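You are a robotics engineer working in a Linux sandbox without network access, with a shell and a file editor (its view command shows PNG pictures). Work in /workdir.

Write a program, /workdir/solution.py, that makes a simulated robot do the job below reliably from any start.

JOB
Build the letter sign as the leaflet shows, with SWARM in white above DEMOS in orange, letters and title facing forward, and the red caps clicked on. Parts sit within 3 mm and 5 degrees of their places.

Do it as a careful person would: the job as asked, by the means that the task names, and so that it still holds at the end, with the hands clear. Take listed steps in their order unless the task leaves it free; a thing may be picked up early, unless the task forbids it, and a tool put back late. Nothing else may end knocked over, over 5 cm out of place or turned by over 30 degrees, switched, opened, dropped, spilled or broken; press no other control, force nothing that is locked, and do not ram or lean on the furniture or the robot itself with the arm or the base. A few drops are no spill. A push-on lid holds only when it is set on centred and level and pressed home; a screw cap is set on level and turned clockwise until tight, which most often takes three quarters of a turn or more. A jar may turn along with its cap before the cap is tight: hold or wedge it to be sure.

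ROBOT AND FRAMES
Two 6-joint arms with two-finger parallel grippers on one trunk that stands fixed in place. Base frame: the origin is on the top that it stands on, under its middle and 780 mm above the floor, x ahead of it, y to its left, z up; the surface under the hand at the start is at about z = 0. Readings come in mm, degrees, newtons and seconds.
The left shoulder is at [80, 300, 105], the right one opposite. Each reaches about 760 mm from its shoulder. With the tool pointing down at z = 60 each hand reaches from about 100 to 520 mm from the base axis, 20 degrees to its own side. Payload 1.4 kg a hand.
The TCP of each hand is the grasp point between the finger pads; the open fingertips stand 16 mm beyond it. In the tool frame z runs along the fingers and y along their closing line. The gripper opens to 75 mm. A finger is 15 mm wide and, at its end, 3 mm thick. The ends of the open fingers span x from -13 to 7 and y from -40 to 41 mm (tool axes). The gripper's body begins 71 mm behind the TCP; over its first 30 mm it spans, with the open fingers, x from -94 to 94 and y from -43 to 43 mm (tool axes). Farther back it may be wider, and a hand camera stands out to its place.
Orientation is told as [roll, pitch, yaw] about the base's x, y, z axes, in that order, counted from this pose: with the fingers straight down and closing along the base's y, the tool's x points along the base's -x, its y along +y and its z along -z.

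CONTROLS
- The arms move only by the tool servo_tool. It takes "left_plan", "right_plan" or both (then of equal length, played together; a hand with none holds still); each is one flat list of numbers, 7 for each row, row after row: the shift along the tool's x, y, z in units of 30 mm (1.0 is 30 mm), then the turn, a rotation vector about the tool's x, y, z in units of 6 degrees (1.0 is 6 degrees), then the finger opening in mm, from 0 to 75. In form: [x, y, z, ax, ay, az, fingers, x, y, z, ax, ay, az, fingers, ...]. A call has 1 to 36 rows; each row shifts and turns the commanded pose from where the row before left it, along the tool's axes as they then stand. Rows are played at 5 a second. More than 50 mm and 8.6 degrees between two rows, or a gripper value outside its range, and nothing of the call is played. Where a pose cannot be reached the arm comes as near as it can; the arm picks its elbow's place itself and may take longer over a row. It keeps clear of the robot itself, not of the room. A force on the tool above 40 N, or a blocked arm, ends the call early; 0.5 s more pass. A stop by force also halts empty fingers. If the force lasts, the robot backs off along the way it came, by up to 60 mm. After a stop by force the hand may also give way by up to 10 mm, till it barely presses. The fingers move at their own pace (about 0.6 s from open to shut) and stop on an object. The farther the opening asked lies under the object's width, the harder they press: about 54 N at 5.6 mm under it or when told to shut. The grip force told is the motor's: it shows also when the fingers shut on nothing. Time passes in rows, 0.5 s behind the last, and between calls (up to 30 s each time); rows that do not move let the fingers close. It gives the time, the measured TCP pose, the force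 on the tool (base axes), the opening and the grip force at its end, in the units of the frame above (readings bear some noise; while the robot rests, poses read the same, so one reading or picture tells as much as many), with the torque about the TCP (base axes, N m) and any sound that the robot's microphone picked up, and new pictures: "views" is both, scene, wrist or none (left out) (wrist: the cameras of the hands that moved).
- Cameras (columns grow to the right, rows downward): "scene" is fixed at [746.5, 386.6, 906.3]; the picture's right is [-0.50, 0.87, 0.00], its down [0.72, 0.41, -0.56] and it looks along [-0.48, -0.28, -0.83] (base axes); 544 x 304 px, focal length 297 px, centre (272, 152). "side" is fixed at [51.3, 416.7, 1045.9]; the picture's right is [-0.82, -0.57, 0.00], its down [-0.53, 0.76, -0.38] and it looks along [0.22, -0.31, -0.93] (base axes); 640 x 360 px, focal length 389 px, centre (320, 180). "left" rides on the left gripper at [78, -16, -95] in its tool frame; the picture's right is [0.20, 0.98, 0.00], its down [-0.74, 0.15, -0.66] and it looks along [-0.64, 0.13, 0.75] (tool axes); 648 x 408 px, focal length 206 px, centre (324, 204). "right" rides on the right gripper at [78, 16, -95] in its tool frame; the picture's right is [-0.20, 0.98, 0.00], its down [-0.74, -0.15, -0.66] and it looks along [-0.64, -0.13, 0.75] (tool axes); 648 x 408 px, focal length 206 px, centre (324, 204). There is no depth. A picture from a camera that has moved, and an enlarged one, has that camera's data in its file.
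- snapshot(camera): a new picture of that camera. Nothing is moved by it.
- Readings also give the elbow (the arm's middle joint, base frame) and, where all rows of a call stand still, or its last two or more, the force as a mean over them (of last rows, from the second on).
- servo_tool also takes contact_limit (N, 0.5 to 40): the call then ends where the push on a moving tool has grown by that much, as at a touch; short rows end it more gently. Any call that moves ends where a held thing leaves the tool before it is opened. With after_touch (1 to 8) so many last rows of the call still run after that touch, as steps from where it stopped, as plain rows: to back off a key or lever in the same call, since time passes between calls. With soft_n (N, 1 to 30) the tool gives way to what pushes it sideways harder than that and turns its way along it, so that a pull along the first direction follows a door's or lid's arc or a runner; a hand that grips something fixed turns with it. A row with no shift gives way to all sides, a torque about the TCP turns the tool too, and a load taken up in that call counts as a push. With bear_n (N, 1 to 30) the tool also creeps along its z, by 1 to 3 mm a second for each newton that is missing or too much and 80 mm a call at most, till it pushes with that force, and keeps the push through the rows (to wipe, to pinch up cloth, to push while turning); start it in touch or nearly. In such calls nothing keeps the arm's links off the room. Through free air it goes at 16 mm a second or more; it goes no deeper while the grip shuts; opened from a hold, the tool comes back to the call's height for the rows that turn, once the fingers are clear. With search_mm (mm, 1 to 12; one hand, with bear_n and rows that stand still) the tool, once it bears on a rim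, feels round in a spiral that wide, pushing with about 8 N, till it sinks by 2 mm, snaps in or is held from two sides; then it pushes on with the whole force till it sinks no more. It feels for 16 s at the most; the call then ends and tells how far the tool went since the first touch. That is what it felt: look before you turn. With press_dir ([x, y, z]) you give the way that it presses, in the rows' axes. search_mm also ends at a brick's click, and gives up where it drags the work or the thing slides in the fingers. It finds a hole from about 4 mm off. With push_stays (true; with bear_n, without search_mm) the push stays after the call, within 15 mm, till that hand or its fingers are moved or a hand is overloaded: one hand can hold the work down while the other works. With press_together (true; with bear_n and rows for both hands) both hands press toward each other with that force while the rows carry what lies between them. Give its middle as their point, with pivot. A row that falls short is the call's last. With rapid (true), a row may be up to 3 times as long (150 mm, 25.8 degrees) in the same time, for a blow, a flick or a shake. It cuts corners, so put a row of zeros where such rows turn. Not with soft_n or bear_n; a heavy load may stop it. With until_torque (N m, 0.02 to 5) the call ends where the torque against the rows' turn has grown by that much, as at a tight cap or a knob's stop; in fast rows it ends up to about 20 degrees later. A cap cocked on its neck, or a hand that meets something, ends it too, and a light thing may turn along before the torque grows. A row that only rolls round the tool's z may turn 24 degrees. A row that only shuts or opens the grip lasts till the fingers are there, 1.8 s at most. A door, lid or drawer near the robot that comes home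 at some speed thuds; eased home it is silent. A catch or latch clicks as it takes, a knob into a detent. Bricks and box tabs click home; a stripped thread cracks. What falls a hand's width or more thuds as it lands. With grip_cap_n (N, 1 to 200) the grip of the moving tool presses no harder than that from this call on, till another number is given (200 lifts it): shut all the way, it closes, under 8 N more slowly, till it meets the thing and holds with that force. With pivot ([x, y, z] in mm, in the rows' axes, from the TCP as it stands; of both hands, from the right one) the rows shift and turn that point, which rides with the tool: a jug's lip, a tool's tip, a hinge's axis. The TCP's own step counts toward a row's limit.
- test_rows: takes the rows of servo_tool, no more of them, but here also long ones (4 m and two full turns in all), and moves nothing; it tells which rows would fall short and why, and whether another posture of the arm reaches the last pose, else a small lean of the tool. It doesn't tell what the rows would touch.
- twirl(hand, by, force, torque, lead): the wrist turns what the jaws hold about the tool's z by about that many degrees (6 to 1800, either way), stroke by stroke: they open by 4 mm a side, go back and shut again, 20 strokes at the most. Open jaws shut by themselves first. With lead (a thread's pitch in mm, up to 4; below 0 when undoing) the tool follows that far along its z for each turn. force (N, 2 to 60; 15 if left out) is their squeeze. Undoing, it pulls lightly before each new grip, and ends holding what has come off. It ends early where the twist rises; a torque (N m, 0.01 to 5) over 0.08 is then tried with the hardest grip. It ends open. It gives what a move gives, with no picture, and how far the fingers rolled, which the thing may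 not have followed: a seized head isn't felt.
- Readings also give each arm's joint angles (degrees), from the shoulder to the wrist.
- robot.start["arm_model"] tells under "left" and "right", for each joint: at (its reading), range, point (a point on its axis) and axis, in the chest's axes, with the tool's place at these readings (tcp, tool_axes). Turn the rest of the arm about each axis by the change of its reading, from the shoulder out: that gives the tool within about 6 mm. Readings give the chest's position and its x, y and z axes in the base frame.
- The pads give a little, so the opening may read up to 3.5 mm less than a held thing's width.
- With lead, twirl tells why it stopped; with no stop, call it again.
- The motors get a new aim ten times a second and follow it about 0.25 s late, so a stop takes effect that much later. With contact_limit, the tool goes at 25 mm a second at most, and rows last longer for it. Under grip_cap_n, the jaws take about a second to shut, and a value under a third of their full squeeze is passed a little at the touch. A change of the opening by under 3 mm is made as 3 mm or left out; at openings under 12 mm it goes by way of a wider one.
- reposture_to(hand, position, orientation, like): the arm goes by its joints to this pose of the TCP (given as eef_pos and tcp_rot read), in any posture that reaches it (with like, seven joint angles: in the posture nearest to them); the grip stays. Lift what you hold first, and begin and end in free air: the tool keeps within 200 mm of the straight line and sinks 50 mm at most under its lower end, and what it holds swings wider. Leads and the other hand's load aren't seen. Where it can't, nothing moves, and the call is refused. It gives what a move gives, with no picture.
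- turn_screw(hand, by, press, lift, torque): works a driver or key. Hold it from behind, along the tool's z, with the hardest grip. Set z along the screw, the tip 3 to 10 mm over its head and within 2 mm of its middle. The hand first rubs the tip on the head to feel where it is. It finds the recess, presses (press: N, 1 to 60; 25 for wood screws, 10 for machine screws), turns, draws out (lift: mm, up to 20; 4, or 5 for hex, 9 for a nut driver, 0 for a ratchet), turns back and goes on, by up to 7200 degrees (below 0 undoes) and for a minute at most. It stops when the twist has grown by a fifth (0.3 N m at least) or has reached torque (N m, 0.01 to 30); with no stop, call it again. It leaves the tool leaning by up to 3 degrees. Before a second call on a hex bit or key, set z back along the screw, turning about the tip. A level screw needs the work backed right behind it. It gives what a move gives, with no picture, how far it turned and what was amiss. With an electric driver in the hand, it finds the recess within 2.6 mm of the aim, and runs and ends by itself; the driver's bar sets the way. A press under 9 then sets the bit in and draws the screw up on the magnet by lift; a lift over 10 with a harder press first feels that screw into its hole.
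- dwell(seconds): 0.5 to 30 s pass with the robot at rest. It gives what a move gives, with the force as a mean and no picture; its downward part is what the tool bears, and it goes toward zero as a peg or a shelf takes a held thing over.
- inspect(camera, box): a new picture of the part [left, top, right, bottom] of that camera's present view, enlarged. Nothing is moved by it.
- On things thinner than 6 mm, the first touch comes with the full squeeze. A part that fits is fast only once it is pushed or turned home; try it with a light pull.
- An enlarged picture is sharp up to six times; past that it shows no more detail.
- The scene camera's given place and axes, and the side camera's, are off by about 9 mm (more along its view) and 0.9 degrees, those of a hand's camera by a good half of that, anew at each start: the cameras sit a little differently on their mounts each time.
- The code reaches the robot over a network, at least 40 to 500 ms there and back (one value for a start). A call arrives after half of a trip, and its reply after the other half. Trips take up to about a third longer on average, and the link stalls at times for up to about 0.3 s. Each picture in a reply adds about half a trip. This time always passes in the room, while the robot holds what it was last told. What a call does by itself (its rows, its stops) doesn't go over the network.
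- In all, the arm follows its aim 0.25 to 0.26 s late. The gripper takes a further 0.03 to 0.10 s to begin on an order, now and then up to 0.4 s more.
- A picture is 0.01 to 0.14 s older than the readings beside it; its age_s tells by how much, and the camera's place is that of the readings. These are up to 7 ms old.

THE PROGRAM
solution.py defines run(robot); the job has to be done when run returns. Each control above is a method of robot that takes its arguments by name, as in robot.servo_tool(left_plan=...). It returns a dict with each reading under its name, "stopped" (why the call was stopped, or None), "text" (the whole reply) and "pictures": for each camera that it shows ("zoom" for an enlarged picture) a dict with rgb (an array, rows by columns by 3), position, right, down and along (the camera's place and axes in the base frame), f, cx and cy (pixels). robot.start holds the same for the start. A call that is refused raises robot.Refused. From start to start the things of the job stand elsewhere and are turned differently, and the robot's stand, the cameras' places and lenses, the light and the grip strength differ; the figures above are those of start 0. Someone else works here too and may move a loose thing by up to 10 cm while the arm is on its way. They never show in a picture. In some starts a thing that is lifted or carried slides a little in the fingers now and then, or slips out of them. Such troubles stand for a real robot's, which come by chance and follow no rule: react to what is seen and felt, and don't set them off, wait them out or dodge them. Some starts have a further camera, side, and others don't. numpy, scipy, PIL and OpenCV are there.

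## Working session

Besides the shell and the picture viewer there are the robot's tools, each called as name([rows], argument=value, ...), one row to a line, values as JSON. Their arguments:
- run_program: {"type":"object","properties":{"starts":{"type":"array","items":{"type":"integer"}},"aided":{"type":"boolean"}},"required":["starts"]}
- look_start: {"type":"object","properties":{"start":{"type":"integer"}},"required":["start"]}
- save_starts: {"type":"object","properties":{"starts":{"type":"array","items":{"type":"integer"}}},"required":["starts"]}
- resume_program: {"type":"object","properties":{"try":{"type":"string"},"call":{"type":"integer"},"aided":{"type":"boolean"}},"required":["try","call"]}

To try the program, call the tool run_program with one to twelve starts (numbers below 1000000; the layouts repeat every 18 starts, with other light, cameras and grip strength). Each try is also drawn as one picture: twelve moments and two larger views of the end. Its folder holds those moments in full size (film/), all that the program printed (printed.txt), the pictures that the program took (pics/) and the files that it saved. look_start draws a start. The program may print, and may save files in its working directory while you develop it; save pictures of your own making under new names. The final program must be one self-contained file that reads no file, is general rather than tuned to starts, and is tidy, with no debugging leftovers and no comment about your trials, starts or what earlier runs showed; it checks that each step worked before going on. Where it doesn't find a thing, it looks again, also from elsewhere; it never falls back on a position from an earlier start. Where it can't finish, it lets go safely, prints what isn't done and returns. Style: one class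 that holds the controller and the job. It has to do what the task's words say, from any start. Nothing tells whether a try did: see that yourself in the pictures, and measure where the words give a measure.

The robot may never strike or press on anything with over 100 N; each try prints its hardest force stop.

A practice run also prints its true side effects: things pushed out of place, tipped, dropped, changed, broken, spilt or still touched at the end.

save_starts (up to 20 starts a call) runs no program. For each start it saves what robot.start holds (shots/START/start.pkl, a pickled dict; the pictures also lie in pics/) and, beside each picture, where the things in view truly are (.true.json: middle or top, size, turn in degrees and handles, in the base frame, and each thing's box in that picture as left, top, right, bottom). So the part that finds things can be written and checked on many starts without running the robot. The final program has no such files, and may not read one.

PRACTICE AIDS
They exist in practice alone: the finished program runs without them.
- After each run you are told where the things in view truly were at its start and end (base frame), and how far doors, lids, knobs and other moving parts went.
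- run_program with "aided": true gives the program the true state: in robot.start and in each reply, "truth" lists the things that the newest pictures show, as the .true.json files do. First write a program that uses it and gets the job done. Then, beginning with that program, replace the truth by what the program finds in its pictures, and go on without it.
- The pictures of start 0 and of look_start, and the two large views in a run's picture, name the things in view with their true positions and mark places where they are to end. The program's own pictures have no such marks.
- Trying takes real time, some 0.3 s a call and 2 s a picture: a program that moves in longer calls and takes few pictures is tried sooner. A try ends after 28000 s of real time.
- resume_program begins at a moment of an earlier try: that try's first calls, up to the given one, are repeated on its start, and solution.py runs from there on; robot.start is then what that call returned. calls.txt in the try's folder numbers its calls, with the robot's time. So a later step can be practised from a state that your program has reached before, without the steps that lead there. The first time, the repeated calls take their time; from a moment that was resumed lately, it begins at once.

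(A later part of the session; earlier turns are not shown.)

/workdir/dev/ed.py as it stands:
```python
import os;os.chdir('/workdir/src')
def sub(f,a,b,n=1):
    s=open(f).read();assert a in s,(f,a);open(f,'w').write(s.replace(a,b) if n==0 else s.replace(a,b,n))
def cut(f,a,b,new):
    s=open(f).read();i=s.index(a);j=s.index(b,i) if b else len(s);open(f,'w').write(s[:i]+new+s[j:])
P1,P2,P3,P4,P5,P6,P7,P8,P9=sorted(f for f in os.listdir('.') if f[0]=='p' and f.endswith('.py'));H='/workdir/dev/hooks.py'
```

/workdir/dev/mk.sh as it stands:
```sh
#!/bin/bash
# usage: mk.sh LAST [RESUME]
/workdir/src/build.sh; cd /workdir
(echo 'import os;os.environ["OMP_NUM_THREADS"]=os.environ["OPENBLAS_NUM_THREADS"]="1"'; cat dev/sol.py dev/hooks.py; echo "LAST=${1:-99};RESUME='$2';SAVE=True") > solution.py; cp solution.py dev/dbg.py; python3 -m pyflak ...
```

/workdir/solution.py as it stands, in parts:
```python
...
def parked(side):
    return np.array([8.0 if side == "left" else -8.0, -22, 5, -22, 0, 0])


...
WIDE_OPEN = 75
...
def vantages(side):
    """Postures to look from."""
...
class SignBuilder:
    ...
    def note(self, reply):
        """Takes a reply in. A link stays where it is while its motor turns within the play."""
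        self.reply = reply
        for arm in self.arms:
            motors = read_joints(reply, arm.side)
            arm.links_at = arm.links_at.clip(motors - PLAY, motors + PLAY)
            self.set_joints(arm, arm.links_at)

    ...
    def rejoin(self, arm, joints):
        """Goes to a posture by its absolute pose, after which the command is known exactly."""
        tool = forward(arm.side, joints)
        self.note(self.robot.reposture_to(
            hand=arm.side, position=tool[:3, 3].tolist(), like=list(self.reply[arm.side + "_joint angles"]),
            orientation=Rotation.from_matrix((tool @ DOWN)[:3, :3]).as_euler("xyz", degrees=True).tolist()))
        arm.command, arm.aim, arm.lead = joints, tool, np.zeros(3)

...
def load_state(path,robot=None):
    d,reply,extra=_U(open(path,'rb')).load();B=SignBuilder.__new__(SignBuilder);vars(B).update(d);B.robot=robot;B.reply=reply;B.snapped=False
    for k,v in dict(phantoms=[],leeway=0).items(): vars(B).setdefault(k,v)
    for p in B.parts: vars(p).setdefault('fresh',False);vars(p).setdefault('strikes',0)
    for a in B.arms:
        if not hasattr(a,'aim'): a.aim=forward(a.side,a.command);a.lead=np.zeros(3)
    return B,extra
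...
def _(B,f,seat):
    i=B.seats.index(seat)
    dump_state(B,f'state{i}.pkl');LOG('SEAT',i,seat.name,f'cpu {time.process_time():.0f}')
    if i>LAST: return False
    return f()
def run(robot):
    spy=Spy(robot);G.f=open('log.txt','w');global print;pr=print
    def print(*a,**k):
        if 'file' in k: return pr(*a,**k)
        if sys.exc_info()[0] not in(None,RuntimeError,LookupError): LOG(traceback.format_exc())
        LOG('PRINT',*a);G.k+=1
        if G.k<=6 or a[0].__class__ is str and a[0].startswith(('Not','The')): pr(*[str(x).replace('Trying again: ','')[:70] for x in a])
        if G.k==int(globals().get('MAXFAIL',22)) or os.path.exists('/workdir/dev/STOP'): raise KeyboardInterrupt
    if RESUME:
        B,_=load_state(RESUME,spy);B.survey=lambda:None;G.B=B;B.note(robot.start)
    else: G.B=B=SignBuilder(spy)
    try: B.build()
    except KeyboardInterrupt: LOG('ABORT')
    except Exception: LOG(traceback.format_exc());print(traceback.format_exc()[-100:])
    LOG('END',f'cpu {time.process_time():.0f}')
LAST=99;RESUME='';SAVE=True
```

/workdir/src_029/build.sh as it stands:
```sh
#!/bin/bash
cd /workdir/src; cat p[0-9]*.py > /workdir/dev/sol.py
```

```bash
cd /workdir/dev; cat > e_.py <<'EOF'
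from ed import *
sub(H,"        if not hasattr(a,'aim')","        a.vantages=vantages(a.side)\n        if not hasattr(a,'aim')")
sub(H,"        B,_=load_state(RESUME,spy);","        R=min(RESUME.split(','),key=lambda r:abs(float(r.split('@')[1])-robot.start['time'])).split('@')[0] if '@' in RESUME else RESUME\n        B,_=load_state(R,spy);")
sub(H,"B.note(robot.start)\n","B.note(robot.start)\n        for a in B.arms: a.opening=WIDE_OPEN if robot.start[a.side+'_opening']<5 else a.opening\n        B.rejoin(B.busy,B.busy.joints) if False else None\n")
sub(H,"        B.rejoin(B.busy,B.busy.joints) if False else None\n","        B.busy=max(B.arms,key=lambda a:abs(a.joints-parked(a.side)).max());B.rejoin(B.busy,B.busy.joints)\n")
sub(H,"    if i>LAST: return False","    G.first=vars(G).get('first',i)\n    if (i>LAST if LAST>=0 else i>=G.first-LAST): return False")
EOF
python3 e_.py; R=/workdir/runs; ./mk.sh -2 $R/029_start49/state18.pkl@958,$R/029_start54/state2.pkl@200,$R/029_start41/state9.pkl@585; tail -1 ../solution.py; sed -n '153p' $R/029_start54/calls.txt;  sed -n '454p' $R/029_start41/calls.txt; sed -n '635p' $R/029_start49/calls.txt
```

```text
LAST=-2;RESUME='/workdir/runs/029_start49/state18.pkl@958,/workdir/runs/029_start54/state2.pkl@200,/workdir/runs/029_start41/state9.pkl@585';SAVE=True
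153 199.8 s reposture_to
454 585.6 s inspect
635 958.8 s inspect
```

resume_program(try="029_start54", call=153)

```text
start 54: the program ran to its end; ended at 501 s after 210 calls; force stops 0; side effects: none; picture: runs/030_start54/film.png
truly, at the start (base frame, mm): sign base middle [281.0, 132.0, 28.0], turned -90.0 degrees; title block middle [247.0, -113.0, 20.0], turned -90.0 degrees; letter rail middle [394.0, 132.0, 14.0], turned -90.0 degrees; letter rail middle [463.0, 132.0, 14.0], turned -90.0 degrees; square riser middle [457.0, -118.0, 55.0], turned -90.0 degrees; square riser middle [457.0, -193.0, 55.0], turned -90.0 degrees; sign letter s middle [168.0, -85.0, 12.0], turned -111.0 degrees; sign letter w middle [317.0, 462.0, 32.0], turned -90.0 degrees; sign letter a middle [407.0, -166.0, 32.0], turned -72.0 degrees; sign letter r middle [230.0, 396.0, 32.0], turned -128.0 degrees; sign letter m middle [382.0, 462.0, 32.0], turned -90.0 degrees; sign letter d middle [297.0, 370.0, 32.0], turned -94.0 degrees; sign letter e middle [214.0, -208.0, 32.0], turned -26.0 degrees; sign letter m middle [251.0, 472.0, 32.0], turned 56.0 degrees; sign letter o middle [322.0, -154.0, 32.0], turned -113.0 degrees; sign letter s middle [408.0, 364.0, 32.0], turned -4.0 degrees
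truly, at the end (base frame, mm): sign base middle [281.0, 132.0, 28.0], turned -90.0 degrees; title block middle [231.0, 132.0, 26.0], turned -90.0 degrees; letter rail middle [394.0, 132.0, 14.0], turned -90.0 degrees; letter rail middle [463.0, 132.0, 14.0], turned -90.0 degrees; square riser middle [319.0, 293.0, 61.0], turned 90.0 degrees; square riser middle [319.0, -29.0, 61.0], turned 90.0 degrees; sign letter s middle [168.0, -85.0, 12.0], turned -111.0 degrees; sign letter w middle [317.0, 462.0, 32.0], turned -90.0 degrees; sign letter a middle [407.0, -166.0, 32.0], turned -72.0 degrees; sign letter r middle [230.0, 396.0, 32.0], turned -128.0 degrees; sign letter m middle [382.0, 462.0, 32.0], turned -90.0 degrees; sign letter d middle [297.0, 370.0, 32.0], turned -94.0 degrees; sign letter e middle [214.0, -208.0, 32.0], turned -26.0 degrees; sign letter m middle [251.0, 472.0, 32.0], turned 56.0 degrees; sign letter o middle [322.0, -154.0, 32.0], turned -113.0 degrees; sign letter s middle [408.0, 364.0, 32.0], turned -4.0 degrees
the riser is not where it was
the riser is not where it was
Not done: upper rail, lower rail, lower left cap, upper left cap, lowe
```

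resume_program(try="029_start41", call=454)

```text
start 41: the program ran to its end; ended at 771 s after 124 calls; force stops 0; side effects: none; picture: runs/031_start41/film.png
truly, at the start (base frame, mm): sign base middle [221.0, 152.0, 28.0], turned -97.0 degrees; title block middle [190.0, -133.0, 20.0], turned -27.0 degrees; letter rail middle [339.0, 131.0, 14.0], turned -90.0 degrees; letter rail middle [408.0, 131.0, 14.0], turned -90.0 degrees; square riser middle [401.0, -119.0, 55.0], turned -90.0 degrees; square riser middle [400.0, -194.0, 55.0], turned -90.0 degrees; sign letter s middle [335.0, -176.0, 32.0], turned -99.0 degrees; sign letter w middle [265.0, 462.0, 32.0], turned -90.0 degrees; sign letter a middle [321.0, -89.0, 32.0], turned -23.0 degrees; sign letter r middle [199.0, 377.0, 32.0], turned -90.0 degrees; sign letter m middle [330.0, 462.0, 32.0], turned -90.0 degrees; sign letter d middle [146.0, 413.0, 30.0], turned -123.0 degrees; sign letter e middle [196.0, -76.0, 32.0], turned 9.0 degrees; sign letter m middle [278.0, 391.0, 32.0], turned -98.0 degrees; sign letter o middle [260.0, -198.0, 32.0], turned -90.0 degrees; sign letter s middle [352.0, 348.0, 32.0], turned -29.0 degrees
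truly, at the end (base frame, mm): sign base middle [222.0, 152.0, 28.0], turned -97.0 degrees; title block middle [172.0, 159.0, 26.0], turned -97.0 degrees; letter rail middle [259.0, 147.0, 90.0], turned -97.0 degrees; letter rail middle [204.0, 154.0, 30.0], turned -97.0 degrees; square riser middle [239.0, -12.0, 61.0], turned -98.0 degrees; square riser middle [279.0, 307.0, 61.0], turned -97.0 degrees; sign letter s middle [273.0, 262.0, 116.0], turned -97.0 degrees; sign letter w middle [265.0, 462.0, 32.0], turned -90.0 degrees; sign letter a middle [321.0, -89.0, 32.0], turned -23.0 degrees; sign letter r middle [199.0, 377.0, 32.0], turned -90.0 degrees; sign letter m middle [330.0, 461.0, 32.0], turned -90.0 degrees; sign letter d middle [145.0, 413.0, 30.0], turned -123.0 degrees; sign letter e middle [196.0, -76.0, 32.0], turned 9.0 degrees; sign letter m middle [278.0, 391.0, 32.0], turned -98.0 degrees; sign letter o middle [260.0, -198.0, 32.0], turned -90.0 degrees; sign letter s middle [352.0, 348.0, 32.0], turned -29.0 degrees
the cap is not where it was
Not done: white W, white A, white R, white M, orange D, orange E, oran
```

resume_program(try="029_start49", call=635)

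```text
start 49: the program ran to its end; ended at 1165 s after 134 calls; force stops 0; side effects: none; picture: runs/032_start49/film.png
truly, at the start (base frame, mm): sign base middle [281.0, -18.0, 28.0], turned -90.0 degrees; title block middle [314.0, -245.0, 20.0], turned -130.0 degrees; letter rail middle [394.0, -18.0, 14.0], turned -90.0 degrees; letter rail middle [463.0, -18.0, 14.0], turned -90.0 degrees; square riser middle [457.0, -268.0, 55.0], turned -90.0 degrees; square riser middle [457.0, -343.0, 55.0], turned -90.0 degrees; sign letter s middle [316.0, -317.0, 32.0], turned 93.0 degrees; sign letter w middle [464.0, 202.0, 32.0], turned 74.0 degrees; sign letter a middle [382.0, -268.0, 32.0], turned -90.0 degrees; sign letter r middle [215.0, 222.0, 32.0], turned 114.0 degrees; sign letter m middle [382.0, 312.0, 32.0], turned -90.0 degrees; sign letter d middle [317.0, 227.0, 32.0], turned -90.0 degrees; sign letter e middle [377.0, -350.0, 32.0], turned 122.0 degrees; sign letter m middle [292.0, 306.0, 32.0], turned -93.0 degrees; sign letter o middle [168.0, -266.0, 12.0], turned 98.0 degrees; sign letter s middle [380.0, 245.0, 32.0], turned 6.0 degrees
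truly, at the end (base frame, mm): sign base middle [281.0, -18.0, 28.0], turned -90.0 degrees; title block middle [231.0, -18.0, 26.0], turned -90.0 degrees; letter rail middle [320.0, -18.0, 90.0], turned -90.0 degrees; letter rail middle [264.0, -18.0, 30.0], turned -90.0 degrees; square riser middle [319.0, 143.0, 61.0], turned -1.0 degrees; square riser middle [319.0, -179.0, 61.0], turned -90.0 degrees; sign letter s middle [319.0, 98.0, 116.0], turned -90.0 degrees; sign letter w middle [319.0, 40.0, 116.0], turned 90.0 degrees; sign letter a middle [319.0, -18.0, 116.0], turned -90.0 degrees; sign letter r middle [320.0, -77.0, 116.0], turned -90.0 degrees; sign letter m middle [320.0, -134.0, 116.0], turned -90.0 degrees; sign letter d middle [263.0, 98.0, 56.0], turned -90.0 degrees; sign letter e middle [263.0, 39.0, 56.0], turned -90.0 degrees; sign letter m middle [263.0, -18.0, 56.0], turned -90.0 degrees; sign letter o middle [263.0, -77.0, 56.0], turned 90.0 degrees; sign letter s middle [263.0, -134.0, 56.0], turned -90.0 degrees
The sign is built.
```

```bash
cd /workdir/runs; for r in 030_start54 031_start41 032_start49; do echo "== $r"; grep -E "SEAT|PRINT|SEARCH|GRASP|PLACE|IDENT|STOPPED|VERIFY|END" $r/log.txt | cut -c1-190; done; grep -A14 "GRASP orange O" 032_start49/log.txt | head -16 | cut -c1-200
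```

```text
== 030_start54
[1 201s] SEAT 2 left riser cpu 1
[1 201s] GRASP left riser riser@[ 462 -194   55] yaw-0 tilt0 right cost 5.0 w24 lean 0 at [ 0.  0. 64.]
[4 206s] PRINT Trying again: the riser is not where it was
[11 212s] IDENT riser@[ 462 -194   55] yaw-0 tilt0 -> DROPPED [4, 6] riser -144/0.04
[11 212s] SEARCH riser [ 461.5  -193.84    6.  ]
[99 349s] IDENT riser@[265  97  35] yaw-155 tilt90 -> riser@[265  97  35] yaw-155 tilt90 [48, 50] riser 139/0.78
[99 349s] GRASP left riser riser@[ 462 -118   55] yaw0 tilt0 right cost 5.1 w24 lean 6 at [-0. -1. 64.]
[108 364s] PLACE stage [120.  80.   0.] tilt 0 lean 6
[117 376s] GRASP left riser riser@[120  81  49] yaw60 tilt0 left cost 0.0 w24 lean 0 at [ 0.  0. 64.]
[126 391s] PLACE left riser [324. 293.  12.] tilt 0 lean 0
[140 405s] VERIFY left riser [-0.3  0.1  0.  -0.  -0.1 -0.2] ok
[140 405s] SEAT 3 right riser cpu 23
[140 405s] GRASP right riser riser@[265  98  34] yaw-154 tilt90 left cost 10.6 w24 lean 24 at [ 0. 10. 58.]
[147 418s] PLACE stage [165. 560.   3.] tilt 12 lean 54
[159 436s] GRASP right riser riser@[166 558  49] yaw90 tilt0 left cost 0.1 w24 lean 6 at [ 0.  1. 64.]
[162 442s] PRINT Trying again: the riser is not where it was
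[168 448s] IDENT riser@[166 558  49] yaw90 tilt0 -> DROPPED [72, 74] riser -131/0.05
[168 448s] SEARCH riser [166.08 558.47   0.  ]
[184 470s] IDENT riser@[208 559  49] yaw-0 tilt0 -> riser@[208 559  49] yaw-0 tilt0 [81, 83] riser 142/0.77
[184 470s] GRASP right riser riser@[208 559  49] yaw-0 tilt0 left cost 0.2 w24 lean 6 at [-0. -1. 64.]
[193 481s] PLACE right riser [323. -28.  12.] tilt 0 lean 6
[209 497s] VERIFY right riser [ 0.1 -0.   0.   0.  -0.   0. ] ok
[209 497s] SEAT 4 upper rail cpu 30
[210 500s] PRINT Not done: upper rail, lower rail, lower left cap, upper left cap, lower right cap, upper right cap, white S, white W, white A, white R, white M, orange D, orange E, orange M
[210 500s] END cpu 30
== 031_start41
[1 587s] SEAT 9 upper right cap cpu 2
[1 587s] GRASP upper right cap cap@[142 493   9] yaw-89 tilt90 left cost 14.0 w18.0 lean 42 at [ 0. 10. 19.]
[4 598s] PRINT Trying again: the cap is not where it was
[10 605s] IDENT cap@[142 493   9] yaw-89 tilt90 -> DROPPED [4, 6] cap -37/0.02 cap -40/0.04 cap -40/0.04
[10 605s] SEARCH cap [151.07 493.49   8.99]
[26 630s] IDENT cap@[ 54 523   9] yaw76 tilt90 -> cap@[ 53 524   9] yaw-105 tilt90 [13, 15] cap 58/0.77 cap 50/0.72 cap 41/0.79
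[26 630s] GRASP upper right cap cap@[ 53 524   9] yaw-105 tilt90 left cost 14.1 w18.0 lean 30 at [ 0. 12. 17.]
[37 649s] PLACE stage [330.   5.   8.] tilt 12 lean 48
[47 671s] GRASP upper right cap cap@[329   5  15] yaw-30 tilt0 right cost 2.0 w18.0 lean 6 at [-0. -1. 24.]
[58 686s] PLACE upper right cap [241.  -6.  99.] tilt 0 lean 6
[76 704s] VERIFY upper right cap [ 0.1 -0.2 -0.   0.   0.2 -0.2] ok
[76 704s] SEAT 10 white S cpu 26
[76 704s] GRASP white S wS@[ 337 -170   33] yaw-99 tilt0 right cost 7.7 w21.8 lean 0 at [ 0.  0. 44.]
[87 717s] PLACE stage [105. -85.   0.] tilt 0 lean 0
[96 734s] GRASP white S wS@[105 -85  27] yaw-135 tilt0 left cost 2.7 w21.8 lean 0 at [ 0.  0. 44.]
[107 749s] PLACE white S [275. 269.  92.] tilt 3 lean 3
[123 767s] VERIFY white S [ 0.1 -0.2  0.  -0.1 -0.3  0. ] ok
[123 767s] SEAT 11 white W cpu 34
[124 771s] PRINT Not done: white W, white A, white R, white M, orange D, orange E, orange M, orange O, orange S
[124 771s] END cpu 34
== 032_start49
[1 960s] SEAT 18 orange O cpu 2
[1 960s] GRASP orange O oO@[ 173 -264   13] yaw-82 tilt89 right cost 26.5 w50.0 lean 13 at [ 0. 15.  5.]
[12 988s] PLACE stage [ 345. -343.   18.] tilt 89 lean 14
[21 1006s] GRASP orange O oO@[ 345 -369   19] yaw0 tilt89 right cost 13.1 w50.0 lean 41 at [ 0. 12. 19.]
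[31 1032s] PLACE stage [ 345. -370.    9.] tilt 12 lean 36
[40 1052s] GRASP orange O oO@[ 345 -370   33] yaw150 tilt0 right cost 0.8 w21.8 lean 0 at [ 0.  0. 44.]
[47 1063s] PLACE orange O [269. -72.  32.] tilt 3 lean 3
[61 1082s] VERIFY orange O [ 0.9 -0.3 -0.1 -0.3  0.5 -0.1] ok
[61 1082s] SEAT 19 orange S cpu 31
[61 1082s] GRASP orange S oS@[385 249  33] yaw6 tilt0 left cost 1.9 w21.8 lean 18 at [-1.  0. 44.]
[72 1100s] PLACE orange S [ 269. -130.   32.] tilt 3 lean 18
[93 1126s] VERIFY orange S [ 0.3 -0.2  0.  -0.2 -0.1  0.2] ok
[134 1165s] PRINT The sign is built.
[134 1165s] END cpu 37
[1 960s] GRASP orange O oO@[ 173 -264   13] yaw-82 tilt89 right cost 26.5 w50.0 lean 13 at [ 0. 15.  5.]
[2 974s]  travel left [  8 -22   5 -22   0   0] [310 340 269] err [ 0.  -0.6  0.1  0.2  0.4 -0. ]
[2 974s]  REJOIN [ 0.  -0.6  0.6 -0.6 -0.2 -0.4]
[4 978s]  travel right [ 13  -6  34 -17   2  -3] [ 208 -258   82] err [ 0.1 -0.2  0.   0.1  0.2  0.2]
[5 978s]  see#1 f206 oO 0.57 d [-0.1 -0.2  0.4  0.   0.   0.1] tool [-0.3  0.  -0.3 -0.1 -0.   0. ] rail82 board57 base63 oM68 title68
[6 978s]  see#2 f543 oO 0.59 d [ 0.1 -0.   0.1  0.2 -0.1  0.2] tool [-0.1 -0.1 -0.1 -0.   0.1 -0. ] board83 base66
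[6 978s]  miss 0.46
[7 980s]  glide [ -3.3  -0.8 -13.4] err [-0.4  0.9  0.2] [0.2 0.1 0.1] q [ 0.4  0.  -0.1  0.1 -0.1 -0.5] F [1.0, -0.3, -0.1] lead [ 0.1 -0.2 -0.1]
[8 980s]  see#3 f510 oO 0.60 d [-0.1 -0.1  0.6  0.5 -0.1  0.1] tool [-0.4 -0.2 -0.2 -0.   0.1  0. ] board80 base71
[8 980s]  miss 0.95
[9 983s]  glide [-10.1  -2.4 -42.2] err [-0.3  0.5 -0.3] [0.1 0.2 0.1] q [ 0.2  0.2 -0.   0.  -0.  -0.3] F [-0.2, -0.6, 0.8] lead [ 0.1 -0.3 -0.1]
[11 986s]  fingers 0 -> 49.1 60.5
[12 988s]  glide [ 0.  0. 28.] err [-1.2 -0.2 -0.6] [ 0.1  0.  -0. ] q [ 0.1 -0.2  0.3 -0.1 -0.  -0.1] F [0.0, -1.3, -1.1] lead [ 0.3 -0.3  0. ]
[12 988s] PLACE stage [ 345. -343.   18.] tilt 89 lean 14
[13 997s]  travel right [  7   4  32 -37 -13  85] [ 344 -348   48] err [ 0.1 -0.1  0.4 -0.2 -0.1 -0.1]
--
```

```bash
cd /workdir; ls start0/pics shots/6 shots/6/pics v | head -60
```

```text
shots/6:
pics
start.pkl

shots/6/pics:
000_left.json
000_left.png
000_left.true.json
000_right.json
000_right.png
000_right.true.json
000_scene.json
000_scene.png
000_scene.true.json
000_side.json
000_side.png
000_side.true.json

start0/pics:
000_left.json
000_left.png
000_right.json
000_right.png
000_scene.json
000_scene.png
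000_side.json
000_side.png

v:
a.png
b.png
s0.png
s1.png
s10.png
s11.png
s12.png
s13.png
s14.png
s15.png
s16.png
s17.png
s2.png
s3.png
s4.png
s5.png
s6.png
s7.png
s8.png
s9.png
side0.png
side1.png
side2.png
```

look_start(start=45)

```text
time: 0.0
left_eef_pos: [397.0, 294.7, 115.5]
left_tcp_rot: [-0.6, 0.7, 0.1]
left_force: [0.4, 0.2, -0.2]
left_moment: [-0.02, 0.03, 0.01]
left_opening: 75.0
left_finger_force: 0.1
left_joint angles: [0.5, 25.1, 0.0, 76.1, 79.5, 89.4, 0.7]
left_elbow: [192.1, 298.9, 344.0]
right_eef_pos: [398.5, -294.8, 120.7]
right_tcp_rot: [0.5, 1.2, -0.1]
right_force: [0.4, 0.2, 0.6]
right_moment: [-0.01, -0.01, 0.01]
right_opening: 75.0
right_finger_force: 0.0
right_joint angles: [0.5, 26.0, 0.0, 73.7, 81.5, 89.4, 0.6]
right_elbow: [196.1, -299.1, 342.0]
chest position: [0.1, -0.0, 105.0]
chest axes: [[1.0, 0.0, 0.0], [0.0, 1.0, 0.0], [0.0, 0.0, 1.0]]
pictures: runs/033_start45/pics/000_scene.png, runs/033_start45/pics/000_right.png, runs/033_start45/pics/000_left.png, runs/033_start45/pics/000_side.png
```

View /workdir/runs/033_start45/pics/000_side.png

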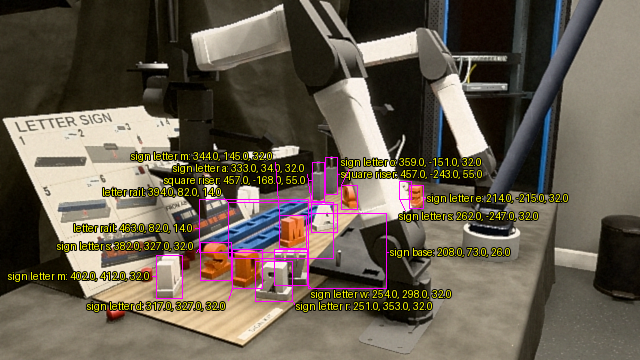

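View /workdir/runs/029_start45/film.png

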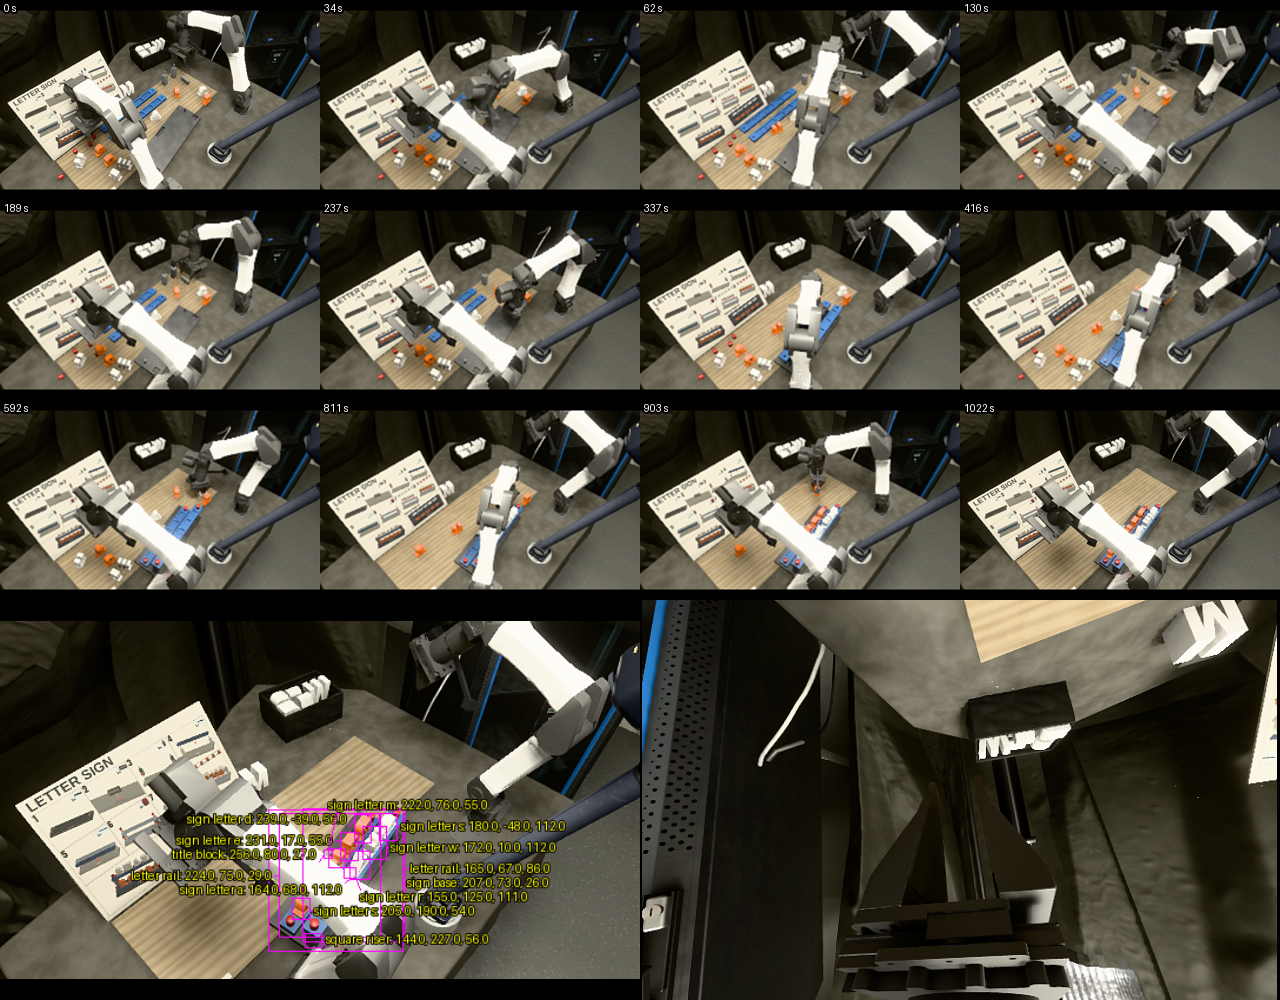

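```bash
cd /workdir; ls; ls dev | head -80; wc -l src/*.py; cat dev/mk.sh; cat src/build.sh
```

```text
dev
pics
runs
shots
solution.py
src
src_020
src_022
src_024
src_027
src_029
src_old
start0
v
a1.py
a2.py
a3.py
c1.pkl
c1.py
c1.txt
c2.pkl
c2.py
c3.py
c4.py
c5.py
common.py
dbg.py
e1.py
e2.py
e3.py
e4.py
e5.py
e6.py
e7.py
e_.py
ed.py
f1.py
f2.py
f3.py
f4.pkl
f4.py
g1.py
hooks.py
kin0.py
l1.py
ld.py
lib0.py
m1.py
mk.sh
mo.py
mont.py
o134.jpg
o135.jpg
o141.jpg
o142.jpg
o148.jpg
o149.jpg
off.py
par.sh
plot.py
q.py
rep.py
s1.pkl
s1.py
s2.pkl
s2.py
s3.py
s4.py
selfcol.pkl
shapes0.py
shapes1.py
sol.py
st.py
st2.py
t1.py
t10.py
t11.py
t12.py
t13.py
t14.py
t15.py
t16.py
t17.py
t18.py
t19.py
t2.py
t20.py
t21.py
t3.py
t4.py
t40.py
t41.py
t42.py
t43.py
   275 src/p1_geometry.py
   219 src/p2_shapes.py
   188 src/p3_vision.py
   154 src/p4_search.py
   203 src/p5_state.py
   398 src/p6_find.py
   189 src/p7_motion.py
   163 src/p8_plan.py
   293 src/p9_job.py
  2082 total
#!/bin/bash
# usage: mk.sh LAST [RESUME]
/workdir/src/build.sh; cd /workdir
(echo 'import os;os.environ["OMP_NUM_THREADS"]=os.environ["OPENBLAS_NUM_THREADS"]="1"'; cat dev/sol.py dev/hooks.py; echo "LAST=${1:-99};RESUME='$2';SAVE=True") > solution.py; cp solution.py dev/dbg.py; python3 -m pyflakes dev/sol.py 2>/dev/null; python3 -c "import solution"
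#!/bin/bash
cd /workdir/src; cat p[0-9]*.py > /workdir/dev/sol.py
```

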